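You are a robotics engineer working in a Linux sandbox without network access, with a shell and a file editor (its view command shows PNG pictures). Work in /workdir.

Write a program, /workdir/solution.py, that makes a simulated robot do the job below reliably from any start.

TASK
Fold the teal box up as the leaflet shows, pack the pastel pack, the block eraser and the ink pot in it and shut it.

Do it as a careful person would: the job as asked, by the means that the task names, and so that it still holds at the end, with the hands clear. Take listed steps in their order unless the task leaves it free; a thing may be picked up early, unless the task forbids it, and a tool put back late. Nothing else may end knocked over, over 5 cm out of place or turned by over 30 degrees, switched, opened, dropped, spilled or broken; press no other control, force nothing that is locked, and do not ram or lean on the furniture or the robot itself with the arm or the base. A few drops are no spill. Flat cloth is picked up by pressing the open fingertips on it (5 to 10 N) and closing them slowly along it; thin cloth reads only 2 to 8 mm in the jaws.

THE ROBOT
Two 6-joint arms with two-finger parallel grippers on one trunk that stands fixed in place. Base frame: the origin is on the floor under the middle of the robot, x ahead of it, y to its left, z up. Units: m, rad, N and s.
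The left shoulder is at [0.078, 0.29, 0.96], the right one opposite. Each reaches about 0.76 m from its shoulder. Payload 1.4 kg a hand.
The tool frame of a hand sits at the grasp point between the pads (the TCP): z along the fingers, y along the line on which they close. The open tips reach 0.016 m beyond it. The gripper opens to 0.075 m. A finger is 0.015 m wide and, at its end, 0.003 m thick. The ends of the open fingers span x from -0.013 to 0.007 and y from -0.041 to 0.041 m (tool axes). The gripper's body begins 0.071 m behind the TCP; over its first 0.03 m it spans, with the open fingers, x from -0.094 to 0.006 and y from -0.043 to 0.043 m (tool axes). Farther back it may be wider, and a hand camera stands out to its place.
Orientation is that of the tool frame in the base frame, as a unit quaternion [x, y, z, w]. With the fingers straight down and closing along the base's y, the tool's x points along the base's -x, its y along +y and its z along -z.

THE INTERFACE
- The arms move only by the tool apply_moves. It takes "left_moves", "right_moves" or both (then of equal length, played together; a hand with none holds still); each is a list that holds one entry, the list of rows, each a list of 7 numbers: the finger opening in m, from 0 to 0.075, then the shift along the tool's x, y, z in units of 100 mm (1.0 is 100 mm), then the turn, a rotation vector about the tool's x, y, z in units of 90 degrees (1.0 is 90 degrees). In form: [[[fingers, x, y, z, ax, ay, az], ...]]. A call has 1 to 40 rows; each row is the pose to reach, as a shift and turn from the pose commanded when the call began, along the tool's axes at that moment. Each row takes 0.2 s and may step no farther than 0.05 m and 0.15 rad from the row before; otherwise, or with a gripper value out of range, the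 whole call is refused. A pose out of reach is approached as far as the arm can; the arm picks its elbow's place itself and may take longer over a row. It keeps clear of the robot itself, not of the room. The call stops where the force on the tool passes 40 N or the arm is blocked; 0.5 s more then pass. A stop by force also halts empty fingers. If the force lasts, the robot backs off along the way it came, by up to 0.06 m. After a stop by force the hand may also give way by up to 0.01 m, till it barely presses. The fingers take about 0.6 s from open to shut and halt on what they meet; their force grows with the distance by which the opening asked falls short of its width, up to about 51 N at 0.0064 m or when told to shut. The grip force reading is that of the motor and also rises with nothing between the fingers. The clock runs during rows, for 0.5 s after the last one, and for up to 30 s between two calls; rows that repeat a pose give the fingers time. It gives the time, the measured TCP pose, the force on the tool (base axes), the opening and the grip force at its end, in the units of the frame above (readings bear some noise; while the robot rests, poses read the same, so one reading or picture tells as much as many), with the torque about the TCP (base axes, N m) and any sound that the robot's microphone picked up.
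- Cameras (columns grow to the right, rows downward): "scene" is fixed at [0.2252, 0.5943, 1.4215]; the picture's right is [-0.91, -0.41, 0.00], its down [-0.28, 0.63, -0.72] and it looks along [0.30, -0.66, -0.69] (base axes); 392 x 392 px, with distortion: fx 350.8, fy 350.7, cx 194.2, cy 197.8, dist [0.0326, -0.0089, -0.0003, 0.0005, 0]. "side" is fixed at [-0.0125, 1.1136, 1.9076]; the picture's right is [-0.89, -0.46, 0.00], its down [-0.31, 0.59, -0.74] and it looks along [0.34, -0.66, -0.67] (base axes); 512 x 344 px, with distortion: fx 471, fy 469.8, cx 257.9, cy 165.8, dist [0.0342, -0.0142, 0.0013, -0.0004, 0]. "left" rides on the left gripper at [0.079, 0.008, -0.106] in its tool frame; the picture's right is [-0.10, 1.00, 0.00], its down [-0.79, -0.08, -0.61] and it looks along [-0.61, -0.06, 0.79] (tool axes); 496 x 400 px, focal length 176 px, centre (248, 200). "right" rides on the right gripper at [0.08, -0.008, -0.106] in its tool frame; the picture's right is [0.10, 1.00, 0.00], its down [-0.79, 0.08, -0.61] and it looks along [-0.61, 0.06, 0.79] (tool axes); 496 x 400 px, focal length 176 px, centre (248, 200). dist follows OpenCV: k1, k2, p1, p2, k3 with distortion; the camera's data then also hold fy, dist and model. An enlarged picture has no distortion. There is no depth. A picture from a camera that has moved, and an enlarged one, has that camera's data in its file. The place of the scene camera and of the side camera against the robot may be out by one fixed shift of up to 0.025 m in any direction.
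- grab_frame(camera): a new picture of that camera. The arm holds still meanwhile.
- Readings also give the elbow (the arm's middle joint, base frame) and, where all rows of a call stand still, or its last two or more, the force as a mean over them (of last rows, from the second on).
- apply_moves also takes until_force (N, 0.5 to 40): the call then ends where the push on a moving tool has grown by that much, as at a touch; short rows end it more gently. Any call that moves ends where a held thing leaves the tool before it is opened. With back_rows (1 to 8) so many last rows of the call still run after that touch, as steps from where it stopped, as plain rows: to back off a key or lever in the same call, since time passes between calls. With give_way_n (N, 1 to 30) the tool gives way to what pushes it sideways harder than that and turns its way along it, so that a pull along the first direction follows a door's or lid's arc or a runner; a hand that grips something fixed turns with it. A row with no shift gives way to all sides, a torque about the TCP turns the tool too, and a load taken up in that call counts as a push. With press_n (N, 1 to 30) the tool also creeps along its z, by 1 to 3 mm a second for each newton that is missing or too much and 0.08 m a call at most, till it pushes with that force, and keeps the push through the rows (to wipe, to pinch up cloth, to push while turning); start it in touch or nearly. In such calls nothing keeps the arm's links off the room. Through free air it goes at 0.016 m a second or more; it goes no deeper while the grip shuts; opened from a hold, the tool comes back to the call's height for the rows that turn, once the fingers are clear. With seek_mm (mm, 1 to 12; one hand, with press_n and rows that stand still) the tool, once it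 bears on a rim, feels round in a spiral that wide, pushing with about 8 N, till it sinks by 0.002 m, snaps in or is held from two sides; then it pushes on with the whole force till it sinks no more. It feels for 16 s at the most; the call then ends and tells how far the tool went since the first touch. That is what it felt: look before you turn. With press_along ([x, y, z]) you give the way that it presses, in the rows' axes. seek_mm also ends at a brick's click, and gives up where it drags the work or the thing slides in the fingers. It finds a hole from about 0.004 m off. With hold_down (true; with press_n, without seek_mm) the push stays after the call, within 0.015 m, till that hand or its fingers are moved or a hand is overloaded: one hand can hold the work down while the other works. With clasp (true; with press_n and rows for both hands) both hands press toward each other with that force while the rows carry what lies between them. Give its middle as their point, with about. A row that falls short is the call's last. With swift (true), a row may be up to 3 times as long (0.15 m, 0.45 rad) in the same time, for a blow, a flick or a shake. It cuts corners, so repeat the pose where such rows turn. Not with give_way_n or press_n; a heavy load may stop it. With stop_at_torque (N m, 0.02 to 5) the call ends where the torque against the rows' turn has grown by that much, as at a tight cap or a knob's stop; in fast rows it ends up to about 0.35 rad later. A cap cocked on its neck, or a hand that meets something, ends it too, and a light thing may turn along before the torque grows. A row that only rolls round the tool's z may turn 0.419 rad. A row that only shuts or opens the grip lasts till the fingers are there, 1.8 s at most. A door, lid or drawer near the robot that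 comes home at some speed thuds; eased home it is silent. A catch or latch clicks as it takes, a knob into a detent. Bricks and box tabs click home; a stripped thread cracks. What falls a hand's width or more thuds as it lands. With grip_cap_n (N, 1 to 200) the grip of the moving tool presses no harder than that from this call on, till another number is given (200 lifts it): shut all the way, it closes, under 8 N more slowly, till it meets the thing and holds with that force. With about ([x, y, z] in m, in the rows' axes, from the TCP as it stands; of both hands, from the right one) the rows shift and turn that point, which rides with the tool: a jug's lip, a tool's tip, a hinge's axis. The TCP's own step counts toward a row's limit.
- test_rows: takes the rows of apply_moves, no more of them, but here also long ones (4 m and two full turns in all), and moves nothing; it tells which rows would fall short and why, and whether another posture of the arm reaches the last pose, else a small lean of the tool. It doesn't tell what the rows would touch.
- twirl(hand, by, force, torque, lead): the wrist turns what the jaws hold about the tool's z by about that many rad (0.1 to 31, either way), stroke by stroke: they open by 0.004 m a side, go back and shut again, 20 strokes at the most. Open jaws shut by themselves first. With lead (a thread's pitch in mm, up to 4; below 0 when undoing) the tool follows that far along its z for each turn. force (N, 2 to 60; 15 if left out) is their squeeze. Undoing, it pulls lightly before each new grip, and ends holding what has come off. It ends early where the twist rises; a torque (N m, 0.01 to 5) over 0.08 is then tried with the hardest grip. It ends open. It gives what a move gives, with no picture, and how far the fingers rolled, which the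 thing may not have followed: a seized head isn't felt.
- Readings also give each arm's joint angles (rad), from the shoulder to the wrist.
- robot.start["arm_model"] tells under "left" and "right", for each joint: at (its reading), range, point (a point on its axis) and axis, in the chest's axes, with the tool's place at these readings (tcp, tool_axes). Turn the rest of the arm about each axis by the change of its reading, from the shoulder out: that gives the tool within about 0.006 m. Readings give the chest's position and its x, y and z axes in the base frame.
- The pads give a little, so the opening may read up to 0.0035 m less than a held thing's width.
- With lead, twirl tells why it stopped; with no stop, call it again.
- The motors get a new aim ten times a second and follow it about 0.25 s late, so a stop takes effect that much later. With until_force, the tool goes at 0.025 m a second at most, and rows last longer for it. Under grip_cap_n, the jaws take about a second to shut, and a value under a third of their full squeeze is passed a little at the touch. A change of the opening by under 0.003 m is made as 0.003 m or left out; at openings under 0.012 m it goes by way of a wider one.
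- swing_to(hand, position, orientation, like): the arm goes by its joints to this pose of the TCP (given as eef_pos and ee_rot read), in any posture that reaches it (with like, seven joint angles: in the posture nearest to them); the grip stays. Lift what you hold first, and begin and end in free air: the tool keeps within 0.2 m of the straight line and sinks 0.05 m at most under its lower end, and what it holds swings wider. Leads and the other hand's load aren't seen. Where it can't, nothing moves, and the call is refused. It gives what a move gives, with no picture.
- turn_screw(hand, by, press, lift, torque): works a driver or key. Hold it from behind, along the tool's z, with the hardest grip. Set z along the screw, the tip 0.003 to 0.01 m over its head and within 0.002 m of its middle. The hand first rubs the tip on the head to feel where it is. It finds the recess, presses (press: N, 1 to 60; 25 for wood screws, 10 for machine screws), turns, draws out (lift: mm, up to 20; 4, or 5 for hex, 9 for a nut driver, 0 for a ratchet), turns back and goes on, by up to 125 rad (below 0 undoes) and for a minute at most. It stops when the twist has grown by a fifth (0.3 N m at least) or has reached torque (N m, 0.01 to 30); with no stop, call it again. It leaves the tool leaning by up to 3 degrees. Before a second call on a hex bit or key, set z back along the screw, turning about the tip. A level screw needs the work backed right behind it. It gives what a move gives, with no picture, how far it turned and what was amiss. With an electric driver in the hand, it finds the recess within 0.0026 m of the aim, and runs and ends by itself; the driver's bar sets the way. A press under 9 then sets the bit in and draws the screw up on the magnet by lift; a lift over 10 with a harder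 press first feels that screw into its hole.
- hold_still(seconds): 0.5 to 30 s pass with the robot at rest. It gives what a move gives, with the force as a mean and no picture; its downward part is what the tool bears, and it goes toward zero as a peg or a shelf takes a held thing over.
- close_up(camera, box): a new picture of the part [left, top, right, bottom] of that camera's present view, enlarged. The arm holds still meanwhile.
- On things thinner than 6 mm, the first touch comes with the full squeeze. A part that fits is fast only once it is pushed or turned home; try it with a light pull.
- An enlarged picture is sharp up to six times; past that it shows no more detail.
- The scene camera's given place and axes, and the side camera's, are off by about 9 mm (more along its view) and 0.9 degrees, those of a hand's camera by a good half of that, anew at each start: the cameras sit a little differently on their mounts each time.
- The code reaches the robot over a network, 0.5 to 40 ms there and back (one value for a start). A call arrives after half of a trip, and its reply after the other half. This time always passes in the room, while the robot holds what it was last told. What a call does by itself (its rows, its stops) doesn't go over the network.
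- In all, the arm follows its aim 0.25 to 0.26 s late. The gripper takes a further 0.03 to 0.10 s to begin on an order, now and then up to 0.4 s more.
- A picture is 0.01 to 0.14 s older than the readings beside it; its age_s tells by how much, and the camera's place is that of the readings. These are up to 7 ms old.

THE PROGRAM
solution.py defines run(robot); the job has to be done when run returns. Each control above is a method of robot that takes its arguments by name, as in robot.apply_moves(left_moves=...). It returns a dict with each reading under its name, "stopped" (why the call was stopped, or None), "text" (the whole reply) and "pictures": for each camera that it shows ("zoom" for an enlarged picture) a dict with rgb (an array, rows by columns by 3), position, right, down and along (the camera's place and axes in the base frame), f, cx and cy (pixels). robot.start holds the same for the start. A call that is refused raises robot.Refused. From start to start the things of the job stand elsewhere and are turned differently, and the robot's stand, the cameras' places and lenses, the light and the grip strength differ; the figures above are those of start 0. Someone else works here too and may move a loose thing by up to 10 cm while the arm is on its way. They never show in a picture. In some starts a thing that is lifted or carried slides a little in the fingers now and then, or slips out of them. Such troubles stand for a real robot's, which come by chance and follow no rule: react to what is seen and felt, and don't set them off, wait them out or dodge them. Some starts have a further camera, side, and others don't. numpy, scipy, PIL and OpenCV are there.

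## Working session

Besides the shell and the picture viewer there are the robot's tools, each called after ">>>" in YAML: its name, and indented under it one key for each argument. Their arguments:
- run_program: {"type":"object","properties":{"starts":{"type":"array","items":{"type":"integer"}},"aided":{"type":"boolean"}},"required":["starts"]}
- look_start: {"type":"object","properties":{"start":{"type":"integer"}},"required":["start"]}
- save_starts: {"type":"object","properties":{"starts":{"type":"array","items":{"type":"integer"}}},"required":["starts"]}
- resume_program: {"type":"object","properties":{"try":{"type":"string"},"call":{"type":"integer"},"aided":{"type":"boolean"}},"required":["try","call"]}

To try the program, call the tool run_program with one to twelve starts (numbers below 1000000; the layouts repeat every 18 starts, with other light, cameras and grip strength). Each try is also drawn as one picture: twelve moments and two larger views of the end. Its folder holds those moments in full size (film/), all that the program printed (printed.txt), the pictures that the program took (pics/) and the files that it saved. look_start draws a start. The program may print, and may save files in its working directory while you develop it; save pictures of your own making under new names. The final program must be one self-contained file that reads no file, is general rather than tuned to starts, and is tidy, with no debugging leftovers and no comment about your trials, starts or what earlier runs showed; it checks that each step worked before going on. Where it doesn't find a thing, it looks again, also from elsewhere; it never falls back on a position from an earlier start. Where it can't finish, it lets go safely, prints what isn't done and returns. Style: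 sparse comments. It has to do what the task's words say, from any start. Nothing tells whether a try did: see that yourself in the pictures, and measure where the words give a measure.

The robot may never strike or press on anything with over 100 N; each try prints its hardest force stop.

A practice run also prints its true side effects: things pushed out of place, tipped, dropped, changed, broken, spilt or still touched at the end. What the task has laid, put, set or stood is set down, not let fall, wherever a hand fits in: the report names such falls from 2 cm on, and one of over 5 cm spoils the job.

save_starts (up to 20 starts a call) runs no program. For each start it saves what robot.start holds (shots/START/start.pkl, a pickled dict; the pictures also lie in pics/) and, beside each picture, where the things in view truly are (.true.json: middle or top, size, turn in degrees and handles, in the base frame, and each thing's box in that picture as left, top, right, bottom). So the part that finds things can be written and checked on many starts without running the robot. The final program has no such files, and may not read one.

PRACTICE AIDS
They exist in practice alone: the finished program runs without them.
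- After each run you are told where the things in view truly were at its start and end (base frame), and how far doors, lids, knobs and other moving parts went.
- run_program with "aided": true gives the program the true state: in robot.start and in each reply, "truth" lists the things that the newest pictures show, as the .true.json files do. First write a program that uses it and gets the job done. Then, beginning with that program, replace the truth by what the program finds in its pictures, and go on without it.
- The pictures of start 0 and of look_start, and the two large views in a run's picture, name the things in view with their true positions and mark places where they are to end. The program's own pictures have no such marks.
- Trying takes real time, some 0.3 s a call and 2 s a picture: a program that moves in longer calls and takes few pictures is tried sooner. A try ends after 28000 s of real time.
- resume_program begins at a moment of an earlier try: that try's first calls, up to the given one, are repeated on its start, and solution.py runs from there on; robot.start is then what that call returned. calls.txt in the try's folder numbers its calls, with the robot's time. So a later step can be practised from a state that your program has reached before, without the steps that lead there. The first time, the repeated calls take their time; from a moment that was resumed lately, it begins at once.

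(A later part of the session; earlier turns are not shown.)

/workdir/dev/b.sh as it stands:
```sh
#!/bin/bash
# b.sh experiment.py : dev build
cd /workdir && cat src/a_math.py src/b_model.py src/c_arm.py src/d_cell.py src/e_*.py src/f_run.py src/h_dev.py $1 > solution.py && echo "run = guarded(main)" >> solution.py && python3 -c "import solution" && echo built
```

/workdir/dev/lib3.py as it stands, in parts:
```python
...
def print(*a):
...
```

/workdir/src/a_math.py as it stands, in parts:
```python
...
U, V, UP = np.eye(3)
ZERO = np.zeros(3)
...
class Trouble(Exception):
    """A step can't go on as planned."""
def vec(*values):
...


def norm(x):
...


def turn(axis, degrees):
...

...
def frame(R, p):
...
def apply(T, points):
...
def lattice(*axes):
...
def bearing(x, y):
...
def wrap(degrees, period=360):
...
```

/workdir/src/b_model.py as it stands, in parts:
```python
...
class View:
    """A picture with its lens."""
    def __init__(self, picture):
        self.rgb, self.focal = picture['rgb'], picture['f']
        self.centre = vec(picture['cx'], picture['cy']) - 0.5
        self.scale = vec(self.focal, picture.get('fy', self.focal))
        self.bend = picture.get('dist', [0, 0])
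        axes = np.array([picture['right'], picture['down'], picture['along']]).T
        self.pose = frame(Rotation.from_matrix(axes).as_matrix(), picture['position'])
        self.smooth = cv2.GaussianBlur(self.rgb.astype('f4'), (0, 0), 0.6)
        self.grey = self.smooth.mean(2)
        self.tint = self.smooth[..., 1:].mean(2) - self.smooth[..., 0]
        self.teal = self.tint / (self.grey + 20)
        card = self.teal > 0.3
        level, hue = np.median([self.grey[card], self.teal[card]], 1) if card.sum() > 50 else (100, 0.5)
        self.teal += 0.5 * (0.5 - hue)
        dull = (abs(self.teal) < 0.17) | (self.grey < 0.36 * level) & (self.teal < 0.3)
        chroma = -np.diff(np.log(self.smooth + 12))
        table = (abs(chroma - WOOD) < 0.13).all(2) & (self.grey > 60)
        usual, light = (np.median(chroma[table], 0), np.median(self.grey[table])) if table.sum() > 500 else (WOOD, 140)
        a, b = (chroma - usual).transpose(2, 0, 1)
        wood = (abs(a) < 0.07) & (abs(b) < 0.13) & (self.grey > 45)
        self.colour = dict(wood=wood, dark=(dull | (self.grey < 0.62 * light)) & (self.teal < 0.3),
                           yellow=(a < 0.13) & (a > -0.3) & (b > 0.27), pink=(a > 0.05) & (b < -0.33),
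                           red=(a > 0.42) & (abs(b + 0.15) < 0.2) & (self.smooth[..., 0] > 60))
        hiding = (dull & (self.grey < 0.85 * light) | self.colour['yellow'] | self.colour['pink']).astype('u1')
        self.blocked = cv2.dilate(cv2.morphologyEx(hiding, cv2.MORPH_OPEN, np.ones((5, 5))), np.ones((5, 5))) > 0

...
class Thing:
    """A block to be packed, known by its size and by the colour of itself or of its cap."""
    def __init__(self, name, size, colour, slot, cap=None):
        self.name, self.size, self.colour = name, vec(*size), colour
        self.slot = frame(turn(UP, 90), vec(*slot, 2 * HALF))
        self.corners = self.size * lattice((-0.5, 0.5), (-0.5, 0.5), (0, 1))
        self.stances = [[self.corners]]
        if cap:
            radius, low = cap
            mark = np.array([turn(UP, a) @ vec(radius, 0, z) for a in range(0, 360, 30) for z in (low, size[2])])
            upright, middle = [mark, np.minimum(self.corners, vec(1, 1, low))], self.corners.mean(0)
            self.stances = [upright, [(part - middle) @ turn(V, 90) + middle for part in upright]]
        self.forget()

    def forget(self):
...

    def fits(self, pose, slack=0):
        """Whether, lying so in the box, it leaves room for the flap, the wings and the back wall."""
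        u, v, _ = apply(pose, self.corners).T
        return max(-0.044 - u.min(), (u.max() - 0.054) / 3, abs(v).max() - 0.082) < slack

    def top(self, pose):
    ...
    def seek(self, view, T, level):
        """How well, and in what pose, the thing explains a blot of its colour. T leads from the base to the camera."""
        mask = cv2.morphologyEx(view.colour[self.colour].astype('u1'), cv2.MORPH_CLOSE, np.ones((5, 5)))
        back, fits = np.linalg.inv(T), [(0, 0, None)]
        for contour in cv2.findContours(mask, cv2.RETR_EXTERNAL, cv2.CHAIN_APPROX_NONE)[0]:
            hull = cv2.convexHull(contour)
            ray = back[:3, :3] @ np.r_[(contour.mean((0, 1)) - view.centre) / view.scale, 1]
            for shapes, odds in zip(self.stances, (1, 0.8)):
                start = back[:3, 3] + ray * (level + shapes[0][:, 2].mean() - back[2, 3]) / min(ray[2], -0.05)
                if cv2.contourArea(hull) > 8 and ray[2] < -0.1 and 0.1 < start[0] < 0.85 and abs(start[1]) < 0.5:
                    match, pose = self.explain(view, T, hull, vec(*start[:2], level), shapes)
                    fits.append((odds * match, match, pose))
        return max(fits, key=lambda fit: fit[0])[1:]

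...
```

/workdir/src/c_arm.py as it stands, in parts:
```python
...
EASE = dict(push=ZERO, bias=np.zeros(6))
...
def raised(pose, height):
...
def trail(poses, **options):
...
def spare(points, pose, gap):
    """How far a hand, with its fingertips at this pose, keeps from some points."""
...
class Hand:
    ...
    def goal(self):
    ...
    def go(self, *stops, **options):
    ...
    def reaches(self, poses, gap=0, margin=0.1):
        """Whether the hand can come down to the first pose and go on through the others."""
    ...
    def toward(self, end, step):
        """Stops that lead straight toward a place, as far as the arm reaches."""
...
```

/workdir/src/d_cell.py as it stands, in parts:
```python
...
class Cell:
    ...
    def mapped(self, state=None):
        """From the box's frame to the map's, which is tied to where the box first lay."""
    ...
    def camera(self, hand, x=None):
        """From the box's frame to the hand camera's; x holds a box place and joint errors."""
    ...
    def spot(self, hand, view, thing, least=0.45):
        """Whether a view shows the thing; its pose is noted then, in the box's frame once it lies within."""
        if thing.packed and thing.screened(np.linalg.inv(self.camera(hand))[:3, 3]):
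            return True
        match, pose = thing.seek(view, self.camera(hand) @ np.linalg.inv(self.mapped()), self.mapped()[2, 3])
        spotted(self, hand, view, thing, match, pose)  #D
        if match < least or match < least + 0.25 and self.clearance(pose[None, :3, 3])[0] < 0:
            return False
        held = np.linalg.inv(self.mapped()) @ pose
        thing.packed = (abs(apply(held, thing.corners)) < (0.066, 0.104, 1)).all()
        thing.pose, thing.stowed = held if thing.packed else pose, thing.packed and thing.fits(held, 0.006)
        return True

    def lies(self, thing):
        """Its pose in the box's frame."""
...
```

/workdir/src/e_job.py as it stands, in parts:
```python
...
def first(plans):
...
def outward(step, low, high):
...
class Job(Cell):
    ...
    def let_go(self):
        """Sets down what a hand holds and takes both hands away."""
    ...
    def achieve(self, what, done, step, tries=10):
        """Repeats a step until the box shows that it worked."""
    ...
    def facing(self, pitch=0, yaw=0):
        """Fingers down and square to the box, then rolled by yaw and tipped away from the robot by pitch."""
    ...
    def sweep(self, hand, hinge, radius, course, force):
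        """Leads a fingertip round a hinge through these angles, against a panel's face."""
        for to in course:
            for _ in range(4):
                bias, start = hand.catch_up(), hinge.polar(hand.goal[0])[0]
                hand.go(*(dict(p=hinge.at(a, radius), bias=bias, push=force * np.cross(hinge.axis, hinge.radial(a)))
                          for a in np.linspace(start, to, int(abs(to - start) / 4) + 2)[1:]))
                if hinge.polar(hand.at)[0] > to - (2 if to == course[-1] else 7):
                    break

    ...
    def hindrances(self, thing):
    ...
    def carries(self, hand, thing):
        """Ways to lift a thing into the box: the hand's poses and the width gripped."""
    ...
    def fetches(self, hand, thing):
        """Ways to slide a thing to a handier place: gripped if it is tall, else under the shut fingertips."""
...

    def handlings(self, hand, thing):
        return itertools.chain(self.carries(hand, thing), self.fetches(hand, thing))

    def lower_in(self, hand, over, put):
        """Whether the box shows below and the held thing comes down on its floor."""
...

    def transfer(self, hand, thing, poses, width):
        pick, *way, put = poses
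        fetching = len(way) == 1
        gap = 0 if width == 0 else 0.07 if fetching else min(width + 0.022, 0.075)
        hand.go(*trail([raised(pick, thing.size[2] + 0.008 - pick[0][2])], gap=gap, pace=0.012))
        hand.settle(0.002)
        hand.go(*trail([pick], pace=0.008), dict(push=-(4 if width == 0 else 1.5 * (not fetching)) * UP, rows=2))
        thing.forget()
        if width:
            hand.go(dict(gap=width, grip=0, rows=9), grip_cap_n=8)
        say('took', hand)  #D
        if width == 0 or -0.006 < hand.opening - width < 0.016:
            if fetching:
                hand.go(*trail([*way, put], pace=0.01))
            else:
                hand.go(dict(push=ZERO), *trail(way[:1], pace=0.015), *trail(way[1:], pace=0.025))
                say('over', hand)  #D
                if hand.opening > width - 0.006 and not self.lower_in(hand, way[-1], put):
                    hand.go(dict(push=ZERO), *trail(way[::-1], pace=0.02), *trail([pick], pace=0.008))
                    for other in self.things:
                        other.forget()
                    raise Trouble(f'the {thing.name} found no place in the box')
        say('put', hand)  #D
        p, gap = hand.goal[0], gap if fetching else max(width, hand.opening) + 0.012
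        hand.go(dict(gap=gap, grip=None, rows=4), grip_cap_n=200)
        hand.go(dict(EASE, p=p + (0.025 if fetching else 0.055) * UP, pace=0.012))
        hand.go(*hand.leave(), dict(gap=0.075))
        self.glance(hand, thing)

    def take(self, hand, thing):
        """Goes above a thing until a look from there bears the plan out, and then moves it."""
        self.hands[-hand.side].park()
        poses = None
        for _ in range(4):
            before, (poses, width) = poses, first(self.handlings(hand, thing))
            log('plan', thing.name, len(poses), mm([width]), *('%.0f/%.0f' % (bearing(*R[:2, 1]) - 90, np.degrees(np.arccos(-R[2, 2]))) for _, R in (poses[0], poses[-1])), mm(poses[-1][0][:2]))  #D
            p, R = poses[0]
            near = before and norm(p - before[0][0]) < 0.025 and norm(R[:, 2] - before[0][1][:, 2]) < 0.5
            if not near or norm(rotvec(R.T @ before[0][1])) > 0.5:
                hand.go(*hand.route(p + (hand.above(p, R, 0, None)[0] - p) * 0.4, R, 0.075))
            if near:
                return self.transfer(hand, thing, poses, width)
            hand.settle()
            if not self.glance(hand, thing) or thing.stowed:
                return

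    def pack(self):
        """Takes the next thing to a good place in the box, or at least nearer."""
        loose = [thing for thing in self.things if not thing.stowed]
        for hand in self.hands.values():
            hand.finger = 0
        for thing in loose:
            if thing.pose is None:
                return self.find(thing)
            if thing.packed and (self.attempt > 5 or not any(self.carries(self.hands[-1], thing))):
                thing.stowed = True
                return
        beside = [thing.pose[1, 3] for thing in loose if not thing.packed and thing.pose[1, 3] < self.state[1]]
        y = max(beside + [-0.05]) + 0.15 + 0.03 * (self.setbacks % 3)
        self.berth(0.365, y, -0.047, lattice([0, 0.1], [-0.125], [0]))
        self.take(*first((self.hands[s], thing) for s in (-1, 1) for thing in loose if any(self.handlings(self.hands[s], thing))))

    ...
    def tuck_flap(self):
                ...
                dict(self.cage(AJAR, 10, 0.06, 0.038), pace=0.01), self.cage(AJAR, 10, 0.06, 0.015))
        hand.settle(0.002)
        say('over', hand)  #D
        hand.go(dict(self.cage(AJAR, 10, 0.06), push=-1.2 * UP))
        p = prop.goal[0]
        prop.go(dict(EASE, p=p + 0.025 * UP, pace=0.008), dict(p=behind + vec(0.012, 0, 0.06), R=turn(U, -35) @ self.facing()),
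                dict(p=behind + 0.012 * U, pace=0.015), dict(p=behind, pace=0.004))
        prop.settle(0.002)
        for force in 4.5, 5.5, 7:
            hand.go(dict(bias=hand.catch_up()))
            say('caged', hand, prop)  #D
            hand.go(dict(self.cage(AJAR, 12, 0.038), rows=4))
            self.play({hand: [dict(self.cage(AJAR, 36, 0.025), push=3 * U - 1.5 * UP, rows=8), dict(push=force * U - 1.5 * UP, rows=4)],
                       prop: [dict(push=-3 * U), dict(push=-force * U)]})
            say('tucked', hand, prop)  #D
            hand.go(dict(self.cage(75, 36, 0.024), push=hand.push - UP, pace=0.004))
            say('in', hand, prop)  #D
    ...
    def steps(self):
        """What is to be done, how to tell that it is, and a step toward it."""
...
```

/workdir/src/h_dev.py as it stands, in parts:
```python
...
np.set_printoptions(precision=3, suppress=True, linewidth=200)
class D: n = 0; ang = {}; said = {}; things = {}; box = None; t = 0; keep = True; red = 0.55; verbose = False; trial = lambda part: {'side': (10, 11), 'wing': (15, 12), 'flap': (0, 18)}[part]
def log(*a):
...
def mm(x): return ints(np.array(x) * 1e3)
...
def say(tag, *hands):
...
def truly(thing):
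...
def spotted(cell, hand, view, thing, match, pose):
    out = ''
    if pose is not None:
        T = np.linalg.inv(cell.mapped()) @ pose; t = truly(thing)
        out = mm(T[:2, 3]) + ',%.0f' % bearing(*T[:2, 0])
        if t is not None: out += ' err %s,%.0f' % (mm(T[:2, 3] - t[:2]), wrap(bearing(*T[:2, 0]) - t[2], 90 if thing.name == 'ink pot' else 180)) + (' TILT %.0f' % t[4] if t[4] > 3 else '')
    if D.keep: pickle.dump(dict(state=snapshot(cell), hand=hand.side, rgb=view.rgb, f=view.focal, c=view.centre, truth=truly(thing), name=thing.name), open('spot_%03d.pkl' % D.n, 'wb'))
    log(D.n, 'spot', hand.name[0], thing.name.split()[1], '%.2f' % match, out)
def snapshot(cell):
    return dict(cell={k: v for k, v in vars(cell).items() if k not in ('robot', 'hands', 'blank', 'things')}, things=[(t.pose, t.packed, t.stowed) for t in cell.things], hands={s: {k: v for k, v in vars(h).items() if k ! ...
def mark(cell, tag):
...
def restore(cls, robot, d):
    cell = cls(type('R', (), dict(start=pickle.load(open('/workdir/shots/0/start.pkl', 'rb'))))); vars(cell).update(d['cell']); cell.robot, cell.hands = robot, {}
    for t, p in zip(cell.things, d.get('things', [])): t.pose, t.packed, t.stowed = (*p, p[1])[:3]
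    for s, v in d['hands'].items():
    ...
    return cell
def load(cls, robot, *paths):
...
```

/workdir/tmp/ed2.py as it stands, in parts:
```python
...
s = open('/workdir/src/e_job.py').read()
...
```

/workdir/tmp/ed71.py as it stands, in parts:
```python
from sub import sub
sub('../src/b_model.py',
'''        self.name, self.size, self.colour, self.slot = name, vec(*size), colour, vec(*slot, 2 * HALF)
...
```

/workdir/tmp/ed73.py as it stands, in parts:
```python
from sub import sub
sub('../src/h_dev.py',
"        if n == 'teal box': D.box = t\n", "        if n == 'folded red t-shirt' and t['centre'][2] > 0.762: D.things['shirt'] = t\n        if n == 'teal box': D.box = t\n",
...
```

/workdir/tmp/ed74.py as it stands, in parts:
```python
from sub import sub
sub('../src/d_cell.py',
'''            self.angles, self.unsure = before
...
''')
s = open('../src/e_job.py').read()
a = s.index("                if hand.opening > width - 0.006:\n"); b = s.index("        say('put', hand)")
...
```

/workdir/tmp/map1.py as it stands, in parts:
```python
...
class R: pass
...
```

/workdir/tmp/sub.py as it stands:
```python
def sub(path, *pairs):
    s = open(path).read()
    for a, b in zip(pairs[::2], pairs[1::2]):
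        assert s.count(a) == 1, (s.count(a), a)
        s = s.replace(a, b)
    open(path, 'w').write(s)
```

```bash
cd /workdir; cat src/c_arm.py; cat src/a_math.py
```

```text
# ---------------------------------------------------------------- the arms

JOINTS = [0, 1, 3, 4, 5, 6]
STIFFNESS = vec(80, 80, 80, 10, 10, 10)
FRICTION = vec(3.5, 20, 11, 14, 12, 10) / 1e3
JOLT = vec(8, 12, 18, 25, 25, 20) / 1e3
STRETCHED = 0.38
TIP = 0.016
# No part of a hand may be sent both nearer and lower than this.
TRUNK = vec(0.165, 0.86)
HULL = np.r_[lattice((-94, 6), (-50, 50), (-71, -110)), lattice((-80, -8), (-36, 36), (-160, -220)),
             lattice((60, 100), (-22, 22), (-92, -130)), lattice((-96, 6), (-38, 38), [-46])] / 1e3
BALLS = np.array([(x, y, -90, 30) for x in (-70, -20) for y in (-28, 28)] + [
    (-45, 0, -185, 42), (-45, 0, -50, 25), (-15, 0, -45, 22), (-10, 0, -10, 16), (35, 0, -120, 18), (80, 0, -108, 26)]) / 1e3
EASE = dict(push=ZERO, bias=np.zeros(6))


def backed(pose, depth=0.035):
    p, R = pose
    return p - depth * R[:, 2], R


def raised(pose, height):
    return pose[0] + height * UP, pose[1]


def trail(poses, **options):
    return [dict(p=p, R=R, **options) for p, R in poses]


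def spare(points, pose, gap):
    """How far a hand, with its fingertips at this pose, keeps from some points."""
    x, y, z = ((points - pose[0]) @ pose[1]).T
    fingers = z, x - 0.007, (1.3 * z - x - 0.005) / 1.64, -x - 0.097, abs(y) - gap / 2 - 0.003 + 0.28 * z.clip(-0.09)
    body, camera = (z + 0.087, abs(x + 0.044) - 0.053, abs(y) - 0.07), (z + 0.1, abs(x - 0.05) - 0.05, abs(y) - 0.025)
    return min(np.max(part, 0).min() for part in (fingers, body, camera))


class Chain:
    """One arm's kinematics."""

    def __init__(self, model, chest):
        self.rest, self.limits, self.point, self.axis = (
            np.array(model[key])[JOINTS] for key in ('at', 'range', 'point', 'axis'))
        self.point += chest
        self.limits[2, 0] = STRETCHED
        self.axis /= norm(self.axis)[:, None]
        self.tcp = np.array(model['tcp']) + chest
        self.tool = Rotation.from_matrix(np.array(model['tool_axes']).T).as_matrix()

    def joints(self, q):
        """The TCP's place and axes, and each joint's."""
        R, t, points, axes = np.eye(3), ZERO, [], []
        for point, axis, angle in zip(self.point, self.axis, np.degrees(q - self.rest)):
            points.append(R @ point + t)
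            axes.append(R @ axis)
            R = R @ turn(axis, angle)
            t = points[-1] - R @ point
        return R @ self.tcp + t, R @ self.tool, np.array(points), np.array(axes)

    def forward(self, q):
        """The TCP's place, axes and Jacobian."""
        p, R, points, axes = self.joints(q)
        return p, R, np.c_[np.cross(axes, p - points), axes].T

    def balls(self, q):
        """Centres and radii of balls that cover the forearm and the hand."""
        p, R, points, axes = self.joints(q)
        motor = points[4] + 0.045 * axes[4] * np.sign(axes[4] @ (points[4] - points[3]))
        arm = np.r_[np.linspace(points[2], points[3], 6), points[4:], [motor]]
        return np.r_[arm, p + BALLS[:, :3] @ R.T], np.r_[np.full(len(arm), 0.042), BALLS[:, 3]]

    def inverse(self, p, R, q, margin):
        weight = vec(1, 1, 1, 0.2, 0.2, 0.2)
        for _ in range(25):
            at, axes, J = self.forward(q)
            miss = np.r_[p - at, rotvec(R @ axes.T)] * weight
            if norm(miss) < 2e-5:
                break
            J = J * weight[:, None]
            step = J.T @ np.linalg.solve(J @ J.T + 1e-4 * np.eye(6), miss)
            q, before = np.clip(q + step * min(1, 0.6 / abs(step).max()), *(self.limits + [margin, -margin]).T), q
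            if abs(q - before).max() < 1e-5:
                break
        return q if norm(miss) < 1e-3 else None


class Hand:
    """One arm. Its soft joints are led by the load and the friction they have to overcome."""

    def __init__(self, cell, name, start):
        self.cell, self.name, self.side = cell, name, 1 if name == 'left' else -1
        self.chain = Chain(start['arm_model'][name], np.array(start['chest position']))
        self.read(start)
        self.finger, self.gap, self.grip, self.adrift = 0, self.opening, None, True
        self.resume()
        self.mount = np.linalg.inv(self.sent) @ View(start['pictures'][name]).pose
        self.looked_from = np.zeros(9)

    def read(self, reply):
        R = Rotation.from_quat(reply[self.name + '_ee_rot']).as_matrix()
        self.tool = frame(R, reply[self.name + '_eef_pos'])
        self.q = np.array(reply[self.name + '_joint angles'])[JOINTS]
        exact = self.chain.inverse(self.tool[:3, 3], R, self.q, -0.1)
        self.q = self.q if exact is None else exact
        self.opening = reply[self.name + '_opening']

    def resume(self):
        """Starts afresh from where the hand is."""
        self.sent, self.told, self.aim = self.tool, self.q, self.q
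        self.way, self.bias, self.push = np.zeros(6), np.zeros(6), ZERO

    def point(self, gap):
        """The working point: between the fingertips, or the inner face of one."""
        return vec(0, self.finger * gap / 2, TIP)

    def place(self, q, gap):
        p, R, J = self.chain.forward(q + self.cell.offset(self))
        T = np.linalg.inv(self.cell.box())
        lever = R @ self.point(gap)
        J = np.r_[T[:3, :3] @ (J[:3] + np.cross(J[3:].T, lever).T), T[:3, :3] @ J[3:]]
        return apply(T, p + lever), T[:3, :3] @ R, J

    @property
    def at(self):
        return self.place(self.q, self.opening)[0]

    @property
    def goal(self):
        return self.place(self.aim, self.gap)[:2]

    def solve(self, p, R, gap=0, near=None, margin=0.04):
        box, offset = self.cell.box(), self.cell.offset(self)
        p, R = apply(box, p - R @ self.point(gap)), box[:3, :3] @ R
        if near is None:
            near = self.chain.rest.copy()
            near[5] = 0
            here, axes, J = self.chain.forward(near)
            shoulder = self.chain.point[0]
            swing = bearing(*(p - shoulder)[:2]) - bearing(*(here - shoulder)[:2])
            near[0] += np.radians(swing) * J[5, 0]
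            near[5] = np.radians(wrap(bearing(*R[:2, 1]) - bearing(*axes[:2, 1]) - swing)) * J[5, 5]
        q = self.chain.inverse(p, R, near + offset, margin)
        return None if q is None else q - offset

    def command(self, gap, bias, push):
        """The joint angles and the opening to ask for, so that the hand gets to its aim and pushes there."""
        q = self.aim + self.way * FRICTION + bias + push @ self.place(self.aim, gap)[2][:3] / STIFFNESS
        p, R, J = self.chain.forward(q)
        lack = TRUNK - (p + HULL @ R.T)[:, ::2]
        if (lack > 0).all(1).any():
            x, z = lack[(lack > 0).all(1)].max(0)
            q = q + np.linalg.solve(J, np.r_[x * U if x < z else z * UP, ZERO])
        return np.r_[np.clip(q, *(self.chain.limits + [0.02, -0.02]).T), gap if self.grip is None else self.grip]

    def rows_for(self, stop):
        p, R = self.goal
        to, axes = self.place(stop['q'], self.gap)[:2] if 'q' in stop else (stop.get('p', p), stop.get('R', R))
        return int(np.ceil(max(stop.get('rows', 1), norm(to - p) / stop.get('pace', 0.04),
                               norm(rotvec(R.T @ axes)) / 0.135, abs(stop.get('gap', self.gap) - self.gap) / 0.026,
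                               norm(stop.get('push', self.push) - self.push) / 4)))

    def expand(self, stop, count):
        """Joint commands that lead to a stop: p and R or q, gap, grip, bias and push."""
        (p, R), first, commands = self.goal, self.aim, []
        self.grip = stop.get('grip', self.grip)
        for t in np.arange(1, count + 1) / count:
            gap, bias, push = (old + t * (stop.get(key, old) - old)
                               for key, old in (('gap', self.gap), ('bias', self.bias), ('push', self.push)))
            if 'q' in stop:
                q = first + t * (stop['q'] - first)
            else:
                q = self.solve(p + t * (stop.get('p', p) - p), slerp(R, stop.get('R', R), t), gap, self.aim)
            if q is None:
                raise Trouble(f'the {self.name} hand does not reach')
            self.way, self.aim = np.clip(self.way + (q - self.aim) / 0.003, -1, 1), q
            commands.append(self.command(gap, bias, push))
        self.gap, self.bias, self.push = gap, bias, push
        return commands

    def strides(self, commands):
        """How many rows each command needs."""
        poses = [self.chain.forward(c[:6]) for c in [self.told] + commands]
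        return [int(max(norm(b[0] - a[0]) / 0.048, norm(rotvec(a[1].T @ b[1])) / 0.144)) + 1
                for a, b in zip(poses, poses[1:])]

    def rows(self, commands):
        back, rows = np.linalg.inv(self.sent), []
        for command in commands:
            p, R, _ = self.chain.forward(command[:6])
            self.sent, self.told = frame(R, p), command[:6]
            T = back @ self.sent
            rows.append([float(np.clip(command[6], 0, 0.075)), *(T[:3, 3] * 10).tolist(),
                         *(rotvec(T[:3, :3]) * 2 / np.pi).tolist()])
        return [rows]

    def go(self, *stops, **options):
        return self.cell.play({self: stops}, **options)

    def reaches(self, poses, gap=0, margin=0.1):
        """Whether the hand can come down to the first pose and go on through the others."""
        q = None
        for i, (p, R) in enumerate(poses):
            q = self.solve(p, R, gap, q, margin)
            if q is None or not self.clear(q) or self.apart(q) < 0.008 or i == 0 and self.above(p, R, gap, q, margin)[1] is None:
                return False
        return True

    def hull(self, q):
        p, R, _ = self.chain.forward(q + self.cell.offset(self))
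        return p + HULL @ R.T

    def clear(self, q):
        """Whether the hand's body keeps off the table and the robot's trunk."""
        p, R, _ = self.chain.forward(q)
        beyond = (p + HULL @ R.T)[:, ::2] - TRUNK
        return self.hull(q)[:, 2].min() > self.cell.state[2] + 0.015 and beyond.max(1).min() > 0.007

    def apart(self, q):
        """The room left between this arm, at these joint angles, and the other."""
        other = self.cell.hands[-self.side]
        (a, r), (b, s) = (hand.chain.balls(at + self.cell.offset(hand)) for hand, at in ((self, q), (other, other.aim)))
        return (norm(a[:, None] - b) - r[:, None] - s).min()

    def above(self, p, R, gap, near, margin=0.04):
        """The lowest way out of a pose that clears the box."""
        rise = max(0, self.cell.height() + 0.03 - p[2])
        home = apply(np.linalg.inv(self.cell.box()), self.chain.point[0]) - p
        for share in 0, 0.3, 0.6, 1:
            up = p + rise * (UP + share * home * [1, 1, 0] / norm(home[:2]))
            q = self.solve(up, R, gap, near, margin)
            if q is not None:
                break
        return up, q

    def release(self, gap):
        """Stops that take the load off, and only then open the fingers."""
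        return [EASE, dict(rows=2)] * int(norm(self.push) > 3) + [dict(EASE, gap=gap, grip=None, rows=3)]

    def toward(self, end, step):
        """Stops that lead straight toward a place, as far as the arm reaches."""
        (p, R), q = self.goal, self.aim
        for to in np.linspace(p, end, int(norm(end - p) / step) + 2)[1:]:
            q = self.solve(to, R, self.gap, q)
            if q is None:
                return
            yield dict(q=q)

    def leave(self):
        """Stops that let go and lift the hand clear."""
        stops = [EASE] if self.grip is None else self.release(max(self.opening + 0.01, 0.02))
        return [*stops, *self.toward(self.above(*self.goal, self.gap, self.aim, 0.06)[0], 0.035)]

    def route(self, p, R, gap, finger=0):
        self.finger = finger
        q = self.solve(p, R, gap)
        q = None if q is None else self.above(p, R, gap, q)[1]
        if q is None:
            raise Trouble(f'the {self.name} hand does not reach')
        return self.leave() + [dict(q=q, gap=gap), dict(p=p, R=R, pace=0.03)]

    def overhead(self, x, y):
        """The joint angles for a place high over the table, in the base frame."""
        back = np.linalg.inv(self.cell.box())
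        poses = (self.solve(apply(back, vec(x, y, 0.98)), back[:3, :3] @ turn(V, -pitch) @ DOWN) for pitch in range(0, 60, 10))
        return next(q for q in poses if q is not None)

    def parked(self):
        return self.overhead(0.28, self.side * 0.4)

    def park(self):
        if norm(self.aim - self.parked()) > 0.3:
            self.go(*self.leave(), dict(q=self.parked()))
        if self.adrift:
            self.cell.anchor(self, self.parked())

    def settle(self, within=0.003):
        """Works the hand onto its goal in free air."""
        for _ in range(3):
            p, _, J = self.place(self.aim, self.opening)
            miss = self.aim - self.q
            log('  settle', self.name[0], '%.1f' % (norm(self.at - p) * 1e3), mm(miss), ints(self.way)) if D.verbose else 0  #D
            if norm(self.at - p) < within and abs(miss).max() < 0.04:
                return
            off = abs(miss) * np.maximum(norm(J[:3].T), 0.05) > within / 3
            self.bias = self.bias + 0.6 * miss * (off & (miss * self.way > 0))
            self.way = np.where(off, np.sign(miss), self.way)
            self.go(dict(q=self.aim))

    def catch_up(self, free=None, gain=0.8):
        """Leans harder on the joints that trail; along the direction free, the goal gives way instead."""
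        if free is not None:
            p, R = self.goal
            q = self.solve(p + free * ((self.at - p) @ free), R, self.gap, self.aim)
            self.aim = self.aim if q is None else q
        return np.clip(self.bias + gain * (self.aim - self.q), -2.5 * JOLT, 2.5 * JOLT)

    def feel(self):
        """The push that the working point exerts, from how far the joints are held back."""
        J = self.place(self.q, self.opening)[2]
        strain = (self.told - self.q - self.way * FRICTION) / JOLT
        return np.linalg.lstsq((J[:3] / STIFFNESS / JOLT).T, strain, rcond=None)[0]


"""Folds the teal mailer box, packs three things in it and shuts it.

Most places are given in the box's frame: origin under the middle of its floor,
U toward the lid, V to the left, UP upward. Lengths are in m, angles in degrees.
"""
import itertools
import re
from contextlib import suppress
from functools import partial

import cv2
import numpy as np
from scipy.ndimage import map_coordinates
from scipy.optimize import minimize
from scipy.spatial import KDTree
from scipy.spatial.transform import Rotation

U, V, UP = np.eye(3)
ZERO = np.zeros(3)
DOWN = np.diag([-1.0, 1.0, -1.0])


class Trouble(Exception):
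    """A step can't go on as planned."""


def vec(*values):
    return np.array(values, float)


def norm(x):
    return np.linalg.norm(x, axis=-1)


def turn(axis, degrees):
    (x, y, z), t = axis, np.radians(degrees)
    k = np.array([[0, -z, y], [z, 0, -x], [-y, x, 0]])
    return np.eye(3) + np.sin(t) * k + (1 - np.cos(t)) * k @ k


def rotvec(R):
    return Rotation.from_matrix(R).as_rotvec()


def slerp(A, B, t):
    return A @ Rotation.from_rotvec(rotvec(A.T @ B) * t).as_matrix()


def frame(R, p):
    T = np.eye(4)
    T[:3, :3], T[:3, 3] = R, p
    return T


def apply(T, points):
    return points @ T[:3, :3].T + T[:3, 3]


def lattice(*axes):
    return np.array(list(itertools.product(*axes)), float)


def bearing(x, y):
    return np.degrees(np.arctan2(y, x))


def wrap(degrees, period=360):
    return (degrees + period / 2) % period - period / 2
```

```bash
cd /workdir/tmp; cat map1.py | head -20; cat > pot1.py <<'EOF'
from map1 import *
import sys
S.log = lambda *a: None
rows = []
fs = sorted(glob.glob('/workdir/runs/06[4-8]*/spot_*.pkl'))
data = []
for f in fs:
    d = pickle.load(open(f, 'rb'))
    if d['name'] != 'ink pot' or d['truth'] is None or d['truth'][4] > 3: continue
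    j = restore(Job, R(), d['state']); h = j.hands[d['hand']]
    C = j.camera(h); t = d['truth']
    P = apply(C, vec(t[0], t[1], 0.015))
    if P[2] < 0.03 or norm(P) > 0.26: continue
    px = P[:2] / P[2] * d['f'] + d['c']
    if not (30 < px[0] < 466 and 15 < px[1] < 190): continue
    data.append(dict(name=f[14:], rgb=d['rgb'], f=d['f'], c=d['c'], C=C, t=t, px=px))
pickle.dump(data, open('pots.pkl', 'wb')); print(len(data))
EOF
python3 pot1.py; cat > pot2.py <<'EOF'
from map1 import *
import sys
data = pickle.load(open('pots.pkl', 'rb'))
def view(d): return View(dict(rgb=d['rgb'], f=d['f'], cx=d['c'][0] + 0.5, cy=d['c'][1] + 0.5, right=U, down=V, along=UP, position=ZERO))
pot = Thing('ink pot', (0.032, 0.032, 0.031), 'red', (0, 0.056), cap=(0.0105, 0.0185))
def run(tweak, show=False):
    out = []
    for d in data:
        v = view(d); tweak(v)
        C = frame(np.eye(3), vec(0.4, 0, 0))
        m, T = pot.seek(v, d['C'] @ np.linalg.inv(C), 0)
        if T is None: out.append((0, 99, 45)); continue
        T = np.linalg.inv(C) @ T
        out.append((m, 1e3 * norm(T[:2, 3] - d['t'][:2]), abs(wrap(bearing(*T[:2, 0]) - d['t'][2], 90))))
        if show and (out[-1][1] > 6 or out[-1][2] > 9): print(d['name'], np.round(out[-1], 2))
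    o = np.array(out); ok = o[:, 1] < 25
    print('n %d ok %d score med %.2f p10 %.2f | pos mean %.1f p90 %.1f | yaw mean %.1f p90 %.1f >10: %d' % (len(o), ok.sum(), np.median(o[ok, 0]), np.percentile(o[ok, 0], 10), o[ok, 1].mean(), np.percentile(o[ok, 1], 90), o[ok, 2].mean(), np.percentile(o[ok, 2], 90), (o[ok, 2] > 10).sum()))
if __name__ == '__main__':
    run(lambda v: None, True)
    for k in 0.5, 0.4, 0.33:
        def tw(v):
            light = np.median(v.grey[v.colour['wood']]) if v.colour['wood'].sum() > 500 else 140
            card = v.teal > 0.3
            v.colour['dark'] = ((abs(v.teal) < 0.17) | (v.grey < k * light)) & (v.teal < 0.3)
        print(k); run(tw)
EOF
time python3 pot2.py
```

```text
import sys, pickle, json, glob
sys.path.insert(0, '/workdir')
import solution as S
from solution import *
S.log = lambda *a: None
S.report = S.spotted = lambda *a: None
class R: pass
def start(s):
    r = R(); r.start = pickle.load(open(f'/workdir/shots/{s}/start.pkl', 'rb'))
    j = Job(r); j.anchor = lambda *a: None
    j.begin(); del j.anchor; return j
if __name__ == '__main__':
    out = {}
    for s in range(18):
        j = start(s); out[s] = snapshot(j); print(s, j.state[:4])
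    pickle.dump(out, open('/workdir/tmp/begun.pkl', 'wb'))
151
064_start19/spot_393.pkl [ 0.82 11.18  9.26]
064_start19/spot_396.pkl [0.84 7.99 1.76]
064_start19/spot_410.pkl [0.91 9.6  0.21]
064_start19/spot_445.pkl [ 0.82  6.8  16.51]
064_start19/spot_476.pkl [ 0.8  15.21 10.25]
064_start19/spot_493.pkl [0.85 6.04 2.11]
064_start22/spot_457.pkl [ 0.67  5.56 10.33]
064_start24/spot_472.pkl [ 0.82  1.61 42.81]
064_start28/spot_428.pkl [ 0.81  1.19 36.4 ]
064_start29/spot_406.pkl [ 0.9   0.82 41.43]
064_start31/spot_369.pkl [ 0.69  6.34 42.32]
064_start31/spot_384.pkl [ 0.77  4.23 39.97]
066_start37/spot_389.pkl [ 0.81 10.05  1.27]
066_start37/spot_401.pkl [0.86 6.75 0.28]
066_start37/spot_440.pkl [0.76 6.91 5.32]
066_start41/spot_466.pkl [ 0.73  3.17 40.5 ]
066_start42/spot_430.pkl [0.89 8.1  4.07]
066_start44/spot_466.pkl [ 0.81  4.08 12.87]
066_start49/spot_435.pkl [ 0.86  9.29 41.08]
066_start49/spot_476.pkl [0.79 8.77 0.58]
066_start49/spot_479.pkl [ 0.84 12.04  3.69]
066_start49/spot_499.pkl [0.61 8.58 2.15]
066_start52/spot_480.pkl [  0.77 462.84  28.99]
067_start54/spot_412.pkl [ 0.74  1.26 27.46]
067_start55/spot_414.pkl [0.81 7.34 3.13]
067_start55/spot_429.pkl [0.86 7.82 0.12]
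067_start55/spot_468.pkl [0.87 6.74 0.03]
067_start56/spot_416.pkl [ 0.6   4.38 38.17]
067_start59/spot_496.pkl [0.81 6.99 0.89]
067_start61/spot_391.pkl [0.84 8.21 2.94]
067_start63/spot_412.pkl [ 0.87  4.58 44.16]
067_start64/spot_470.pkl [0.86 7.18 0.28]
068_start67/spot_454.pkl [ 0.91  4.37 37.92]
068_start68/spot_444.pkl [ 0.86  3.08 27.59]
068_start68/spot_478.pkl [ 0.76  6.41 13.77]
068_start70/spot_452.pkl [ 0.61  8.48 13.26]
068_start70/spot_459.pkl [ 0.63  6.9  17.44]
068_start70/spot_465.pkl [ 0.6   8.52 20.05]
068_start70/spot_472.pkl [ 0.59  9.25 17.53]
068_start70/spot_479.pkl [ 0.61  7.99 18.67]
068_start70/spot_486.pkl [ 0.58  8.88 22.97]
068_start70/spot_492.pkl [ 0.63  7.24 19.57]
068_start70/spot_498.pkl [ 0.59  7.91 23.66]
068_start70/spot_505.pkl [ 0.6   8.45 22.1 ]
068_start70/spot_511.pkl [ 0.58  8.25 25.01]
068_start70/spot_517.pkl [ 0.6   7.78 18.49]
068_start70/spot_523.pkl [ 0.58  9.45 19.3 ]
068_start70/spot_529.pkl [ 0.61  9.37 10.98]
068_start70/spot_536.pkl [ 0.61  8.66 14.68]
068_start70/spot_544.pkl [ 0.57  9.27 14.84]
068_start70/spot_547.pkl [ 0.8   1.05 15.99]
068_start70/spot_555.pkl [ 0.82  2.1  44.37]
068_start73/spot_438.pkl [0.87 6.7  2.15]
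068_start76/spot_438.pkl [0.75 7.45 8.72]
068_start77/spot_448.pkl [ 0.76  3.2  13.84]
068_start81/spot_408.pkl [ 0.89  2.28 41.13]
068_start94/spot_423.pkl [0.71 9.61 0.81]
n 151 ok 150 score med 0.83 p10 0.61 | pos mean 4.1 p90 8.5 | yaw mean 7.7 p90 23.8 >10: 36
0.5
n 151 ok 151 score med 0.82 p10 0.67 | pos mean 3.6 p90 6.9 | yaw mean 4.1 p90 10.9 >10: 18
0.4
n 151 ok 151 score med 0.79 p10 0.67 | pos mean 3.3 p90 6.6 | yaw mean 1.7 p90 3.5 >10: 2
0.33
n 151 ok 151 score med 0.77 p10 0.66 | pos mean 3.1 p90 6.5 | yaw mean 1.8 p90 4.5 >10: 2
real	3m56.508s
user	5m47.170s
sys	0m0.503s
```

```bash
cd /workdir/tmp; cp -r ../src src_bak_068; cat > ed75.py <<'EOF'
from sub import sub
sub('../src/b_model.py',
"self.grey < 0.62 * light", "self.grey < 0.4 * light",
'''        self.stances = [[self.corners]]
        if cap:
            radius, low = cap
            mark = np.array([turn(UP, a) @ vec(radius, 0, z) for a in range(0, 360, 30) for z in (low, size[2])])
            upright, middle = [mark, np.minimum(self.corners, vec(1, 1, low))], self.corners.mean(0)
            self.stances = [upright, [(part - middle) @ turn(V, 90) + middle for part in upright]]
        self.forget()
''', '''        self.stances, self.tumbles, self.upset = [([self.corners], np.eye(4), 1)], [], False
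        if cap:
            radius, low = cap
            mark = np.array([turn(UP, a) @ vec(radius, 0, z) for a in range(0, 360, 30) for z in (low, size[2])])
            upright, middle = [mark, np.minimum(self.corners, vec(1, 1, low))], self.corners.mean(0)
            self.stances = [(upright, np.eye(4), 1), ([(part - middle) @ turn(V, 90) + middle for part in upright], np.eye(4), 0.8)]
        else:
            for axis, angle in (V, 35), (V, 65), (V, 90), (U, 25), (U, 50), (U, 90):
                corners = self.corners @ turn(axis, angle).T
                tilt = frame(turn(axis, angle), -vec(*corners.mean(0)[:2], corners[:, 2].min()))
                self.tumbles.append(([apply(tilt, self.corners)], tilt, 0.93))
        self.forget()
''',
'''    def fits(self, pose, slack=0):
        """Whether, lying so in the box, it leaves room for the flap, the wings and the back wall."""
        u, v, _ = apply(pose, self.corners).T
        return max(-0.044 - u.min(), (u.max() - 0.054) / 3, abs(v).max() - 0.082) < slack
''', '''    @property
    def tilted(self):
        return self.pose[2, 2] < 0.95

    def fits(self, pose, slack=0):
        """Whether, lying so in the box, it leaves room for the flap, the wings, the back wall and the lid."""
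        u, v, w = apply(pose, self.corners).T
        return max(-0.044 - u.min(), (u.max() - 0.054) / 3, abs(v).max() - 0.082, 3 * (w.max() - 0.037)) < slack
''',
'''            for shapes, odds in zip(self.stances, (1, 0.8)):
''', '''            for shapes, tilt, odds in self.stances + self.tumbles * self.upset:
''',
'''                    fits.append((odds * match, match, pose))
''', '''                    fits += [(odds * match, match, pose @ tilt)] if match else []
''')
sub('../src/d_cell.py',
'''        match, pose = thing.seek(view, self.camera(hand) @ np.linalg.inv(self.mapped()), self.mapped()[2, 3])
''', '''        T, level = self.camera(hand) @ np.linalg.inv(self.mapped()), self.mapped()[2, 3]
        match, pose = thing.seek(view, T, level)
        if match and thing.upset and pose[2, 2] > 0.95:
            under = [other.size[2] for other in self.things if other is not thing and other.packed and other.tumbles
                     and other.gap(self.mapped() @ other.pose, thing.top(pose)).min() < -0.005]
            match, pose = thing.seek(view, T, level + max(under)) if under else (match, pose)
''')
sub('../src/e_job.py',
'''    def handlings(self, hand, thing):
        return itertools.chain(self.carries(hand, thing), self.fetches(hand, thing))
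''', '''    def nudges(self, hand, thing):
        """Ways to drag a thing that has fallen badly, under the shut fingertips: over onto its face, or off the walls."""
        T, points = self.lies(thing), self.hindrances(thing)
        corners = apply(T, thing.corners)
        spot = corners[corners[:, 2] > corners[:, 2].max() - 0.002].mean(0)
        if thing.tilted:
            way = T[:3, 2] * [1, 1, 0] / norm(T[:2, 2])
            way = max(way, -way, key=lambda way: KDTree(points[:, :2]).query(np.outer((2, 3, 4, 5), way[:2]) / 100 + spot[:2])[0].min())
            strokes = [(spot - 0.003 * way, spot + 0.02 * way - 0.003 * UP, vec(*(spot + 0.04 * way)[:2], thing.size[2] + 0.008))]
        else:
            shifts = sorted(lattice(*[np.linspace(-0.03, 0.03, 11)] * 2, [0]), key=norm)
            strokes = [np.linspace(spot, spot + shift, 3) for shift in shifts for there in [frame(np.eye(3), shift) @ T]
                       if thing.fits(there, -0.003) and thing.gap(there, points).min() > 0][:3]
        for stroke, pitch, yaw in itertools.product(strokes, outward(8, -24, 40), outward(30, -60, 120)):
            poses = [(p, turn(UP, yaw) @ self.facing(pitch)) for p in stroke]
            if min(spare(points, pose, 0) for pose in poses) > 0.004 and hand.reaches([raised(poses[0], 0.04), *poses]):
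                yield poses, 0

    def handlings(self, hand, thing):
        if thing.tilted:
            return self.nudges(hand, thing)
        return itertools.chain(self.carries(hand, thing), (self.nudges if thing.packed else self.fetches)(hand, thing))
''',
'''        hand.go(*trail([raised(pick, thing.size[2] + 0.008 - pick[0][2])], gap=gap, pace=0.012))
''', '''        top = apply(self.lies(thing), thing.corners)[:, 2].max()
        hand.go(*trail([raised(pick, top + 0.008 - pick[0][2])], gap=gap, pace=0.012))
''',
'''        if width == 0 or -0.006 < hand.opening - width < 0.016:
            if fetching:
                hand.go(*trail([*way, put], pace=0.01))
            else:
                hand.go(dict(push=ZERO), *trail(way[:1], pace=0.015), *trail(way[1:], pace=0.025))
                say('over', hand)  #D
                if hand.opening > width - 0.006 and not self.lower_in(hand, way[-1], put):
                    hand.go(dict(push=ZERO), *trail(way[::-1], pace=0.02), *trail([pick], pace=0.008))
                    for other in self.things:
                        other.forget()
                    raise Trouble(f'the {thing.name} found no place in the box')
        say('put', hand)  #D
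        p, gap = hand.goal[0], gap if fetching else max(width, hand.opening) + 0.012
        hand.go(dict(gap=gap, grip=None, rows=4), grip_cap_n=200)
        hand.go(dict(EASE, p=p + (0.025 if fetching else 0.055) * UP, pace=0.012))
''', '''        if fetching and held():
            hand.go(*trail([*way, put], pace=0.01))
        elif held():
            D.drop(hand, thing, way)  #D
            hand.go(dict(push=ZERO), *trail(way[:1], pace=0.015), *trail(way[1:], pace=0.025))
            say('over', hand)  #D
            if held() and not self.lower_in(hand, way[-1], put) and held():
                hand.go(dict(push=ZERO), *trail(way[::-1], pace=0.02), *trail([pick], pace=0.008))
                for other in self.things:
                    other.forget()
                raise Trouble(f'the {thing.name} found no place in the box')
        say('put', hand)  #D
        thing.upset = not held() if width else thing.upset
        p, gap = hand.goal[0], gap if fetching else max(width, hand.opening) + 0.012
        hand.go(dict(gap=gap, grip=None, rows=4), grip_cap_n=200)
        hand.go(EASE, *hand.toward(p + (0.025 if fetching else 0.055) * UP, 0.012))
''',
'''    def transfer(self, hand, thing, poses, width):
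        pick, *way, put = poses
''', '''    def transfer(self, hand, thing, poses, width):
        def held():
            return width == 0 or -0.006 < hand.opening - width < 0.016

        pick, *way, put = poses
''',
'''        for _ in range(4):
            before, (poses, width) = poses, first(self.handlings(hand, thing))
''', '''        for looks in range(4):
            before, (poses, width) = poses, first(self.handlings(hand, thing))
''',
"            if near:\n                return self.transfer(", "            if near or looks == 3:\n                return self.transfer(",
"(self.attempt > 5 or not any(self.carries(self.hands[-1], thing)))", "(self.attempt > 7 or not any(self.handlings(self.hands[-1], thing)))",
"for force in 4.5, 5.5, 7:", "for force in 4.5, 5.5:")
sub('../src/h_dev.py',
"verbose = False;", "verbose = False; drop = lambda *a: None;",
"out = mm(T[:2, 3]) + ',%.0f' % bearing(*T[:2, 0])", "T[:3, 3] = apply(T, thing.corners.mean(0)); out = mm(T[:2, 3]) + ',%.0f' % bearing(*T[:2, 0]) + (' z%.0f tilt %.0f' % (1e3 * T[2, 3], np.degrees(np.arccos(T[2, 2]))) if thing.upset else '')",
"(' TILT %.0f' % t[4] if t[4] > 3 else '')", "(' TILT %.0f z%.0f' % (t[4], 1e3 * t[3]) if t[4] > 3 or thing.upset else '')",
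"open('spot_%03d.pkl' % D.n, 'wb'))", "open('spot_%03d%s.pkl' % (D.n, '_' + thing.name[0] if thing.upset else ''), 'wb'))",
"things=[(t.pose, t.packed, t.stowed) for t in cell.things]", "things=[(t.pose, t.packed, t.stowed, t.upset) for t in cell.things]",
"t.pose, t.packed, t.stowed = (*p, p[1])[:3]", "t.pose, t.packed, t.stowed, t.upset = (*p, False)[:4]")
EOF
python3 ed75.py; cat > ../dev/x10.py <<'EOF'
STATES = ['068_start67/state_11.pkl']
DROPS = {'pastel pack': [-0.09, -0.105, -0.115], 'block eraser': [-0.1, -0.05], 'ink pot': [-0.06, -0.095]}
def drop(hand, thing, way):
    if not DROPS[thing.name] or way[0][0][1] > DROPS[thing.name][0] - 0.012: return
    v = DROPS[thing.name].pop(0); p, R = way[-1]
    at = vec(p[0], v - 0.012, p[2]); gap = hand.gap
    hand.go(dict(push=ZERO), *trail(way[:1], pace=0.015), *trail(way[1:3], pace=0.025), dict(p=at, R=R, pace=0.025), dict(p=at + 0.025 * V, grip=0.075), dict(rows=4), dict(grip=0, rows=9))
    log('DROPPED', thing.name, v); way[:] = way[-1:]
D.drop = drop
def main(robot):
    j = load(Job, robot, *STATES)
    for what, done, step in j.steps():
        if 'pack' in what:
            j.achieve(what, done, step, tries=14); log('PACKED', [t.stowed for t in j.things])
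    j.let_go()
    for t in j.things: log(t.name, np.round(truly(t) * [1e3, 1e3, 1, 1e3, 1]))
EOF
cd ..; dev/b.sh dev/x10.py; grep MARK runs/068_start67/log.txt | cut -c1-30 | sed -n 12,13p
```

```text
built
MARK 11 436 t885 {'front': 89,
MARK 12 469 t943 {'front': 89,
```

>>> resume_program:
  try: "068_start67"
  call: 436
  aided: true

```text
start 67: the program ran to its end; ended at 1361 s after 222 calls; force stops 0; side effects: block eraser was let fall 3 cm into its place; picture: runs/069_start67/film.png
truly, at the start (base frame, m): teal box middle [0.392, 0.167, 0.742], turned -108.0 degrees; pastel pack middle [0.302, -0.051, 0.748], turned 155.0 degrees; teal box inside top [0.394, 0.166, 0.743], turned -108.0 degrees; block eraser middle [0.578, -0.058, 0.748], turned -28.0 degrees; ink pot middle [0.397, -0.092, 0.755], turned 95.0 degrees; teal box front wall middle [0.311, 0.193, 0.742], turned to -0.1 degrees (shut 90.0, open 0.0); teal box wall top middle [0.287, 0.201, 0.742], turned to 0.0 degrees (shut 90.0, open 0.0); teal box inner wall middle [0.264, 0.209, 0.742], turned to 0.0 degrees (shut 90.0, open 0.0); teal box right side middle [0.354, 0.05, 0.742], turned to -0.0 degrees (shut 90.0, open 0.0); teal box back wall middle [0.474, 0.14, 0.742], turned to -0.0 degrees (shut 90.0, open 0.0); teal box right front ear middle [0.27, 0.077, 0.742], turned to -0.0 degrees (shut 90.0, open 0.0); teal box left side middle [0.431, 0.284, 0.742], turned to -0.0 degrees (shut 90.0, open 0.0); teal box left front ear middle [0.347, 0.311, 0.742], turned to -0.0 degrees (shut 90.0, open 0.0); teal box right back ear middle [0.435, 0.023, 0.742], turned to 0.0 degrees (shut 90.0, open 0.0); teal box left back ear middle [0.511, 0.257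, 0.742], turned to 0.0 degrees (shut 90.0, open 0.0); teal box lid middle [0.55, 0.115, 0.742], turned to 0.1 degrees (shut 90.0, open 0.0)
truly, at the end (base frame, m): teal box middle [0.358, 0.1, 0.741], turned -91.0 degrees; pastel pack middle [0.362, 0.049, 0.751], turned -91.0 degrees; teal box inside top [0.36, 0.1, 0.743], turned -91.0 degrees; block eraser middle [0.365, 0.032, 0.768], turned 73.0 degrees; ink pot middle [0.351, 0.021, 0.795], turned 166.0 degrees; folded red t-shirt middle [0.395, 0.42, 0.771], turned -89.0 degrees; folded red t-shirt middle [0.405, 0.424, 0.75], turned -91.0 degrees; teal box left side middle [0.359, 0.202, 0.763], turned to 89.0 degrees (shut 90.0, open 0.0); teal box left front ear middle [0.298, 0.176, 0.763], turned to 89.5 degrees (shut 90.0, open 0.0); teal box left lid wing middle [0.493, 0.195, 0.821], turned to 90.8 degrees (shut 90.0, open 0.0); teal box left back ear middle [0.421, 0.177, 0.763], turned to 86.3 degrees (shut 90.0, open 0.0); teal box wall top middle [0.297, 0.101, 0.785], turned to 88.1 degrees (shut 90.0, open 0.0); teal box front wall middle [0.294, 0.101, 0.763], turned to 89.3 degrees (shut 90.0, open 0.0); teal box inner wall middle [0.301, 0.101, 0.764], turned to 91.0 degrees (shut 90.0, open 0.0); painting t-shirt middle [0.467, 0.674, 0.766], its own corners (two of the hem, then the upper outer ends) [[0.485, 0.666, 0.741], [0.451, 0.725, 0.741], [0.429, 0.761, 0.745], [0.533, 0.601, 0.741]], the middle of its top edge [0.467, 0.789, 0.741], 24% lying open; teal box back wall middle [0.439, 0.099, 0.756], turned to 40.5 degrees (shut 90.0, open 0.0)
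truly, parts that move: teal box front wall turns from 90 (shut) to 0 (open) degrees: -0.1 at the start, -0.1 to 91.5 on the way, 89.3 at the end; teal box wall top turns from 90 (shut) to 0 (open) degrees: 0 at the start, 0 to 95.6 on the way, 88.1 at the end; teal box inner wall turns from 90 (shut) to 0 (open) degrees: 0 at the start, 0 to 110 on the way, 91 at the end; teal box right side turns from 90 (shut) to 0 (open) degrees: -0 at the start, -0 to 130.2 on the way, 89.2 at the end; teal box back wall turns from 90 (shut) to 0 (open) degrees: -0 at the start, -0.7 to 89.8 on the way, 40.5 at the end; teal box right front ear turns from 90 (shut) to 0 (open) degrees: -0 at the start, -0 to 145.5 on the way, 89.5 at the end; teal box left side turns from 90 (shut) to 0 (open) degrees: -0 at the start, -0 to 136 on the way, 89 at the end; teal box left front ear turns from 90 (shut) to 0 (open) degrees: -0 at the start, -3.4 to 144.4 on the way, 89.5 at the end
```

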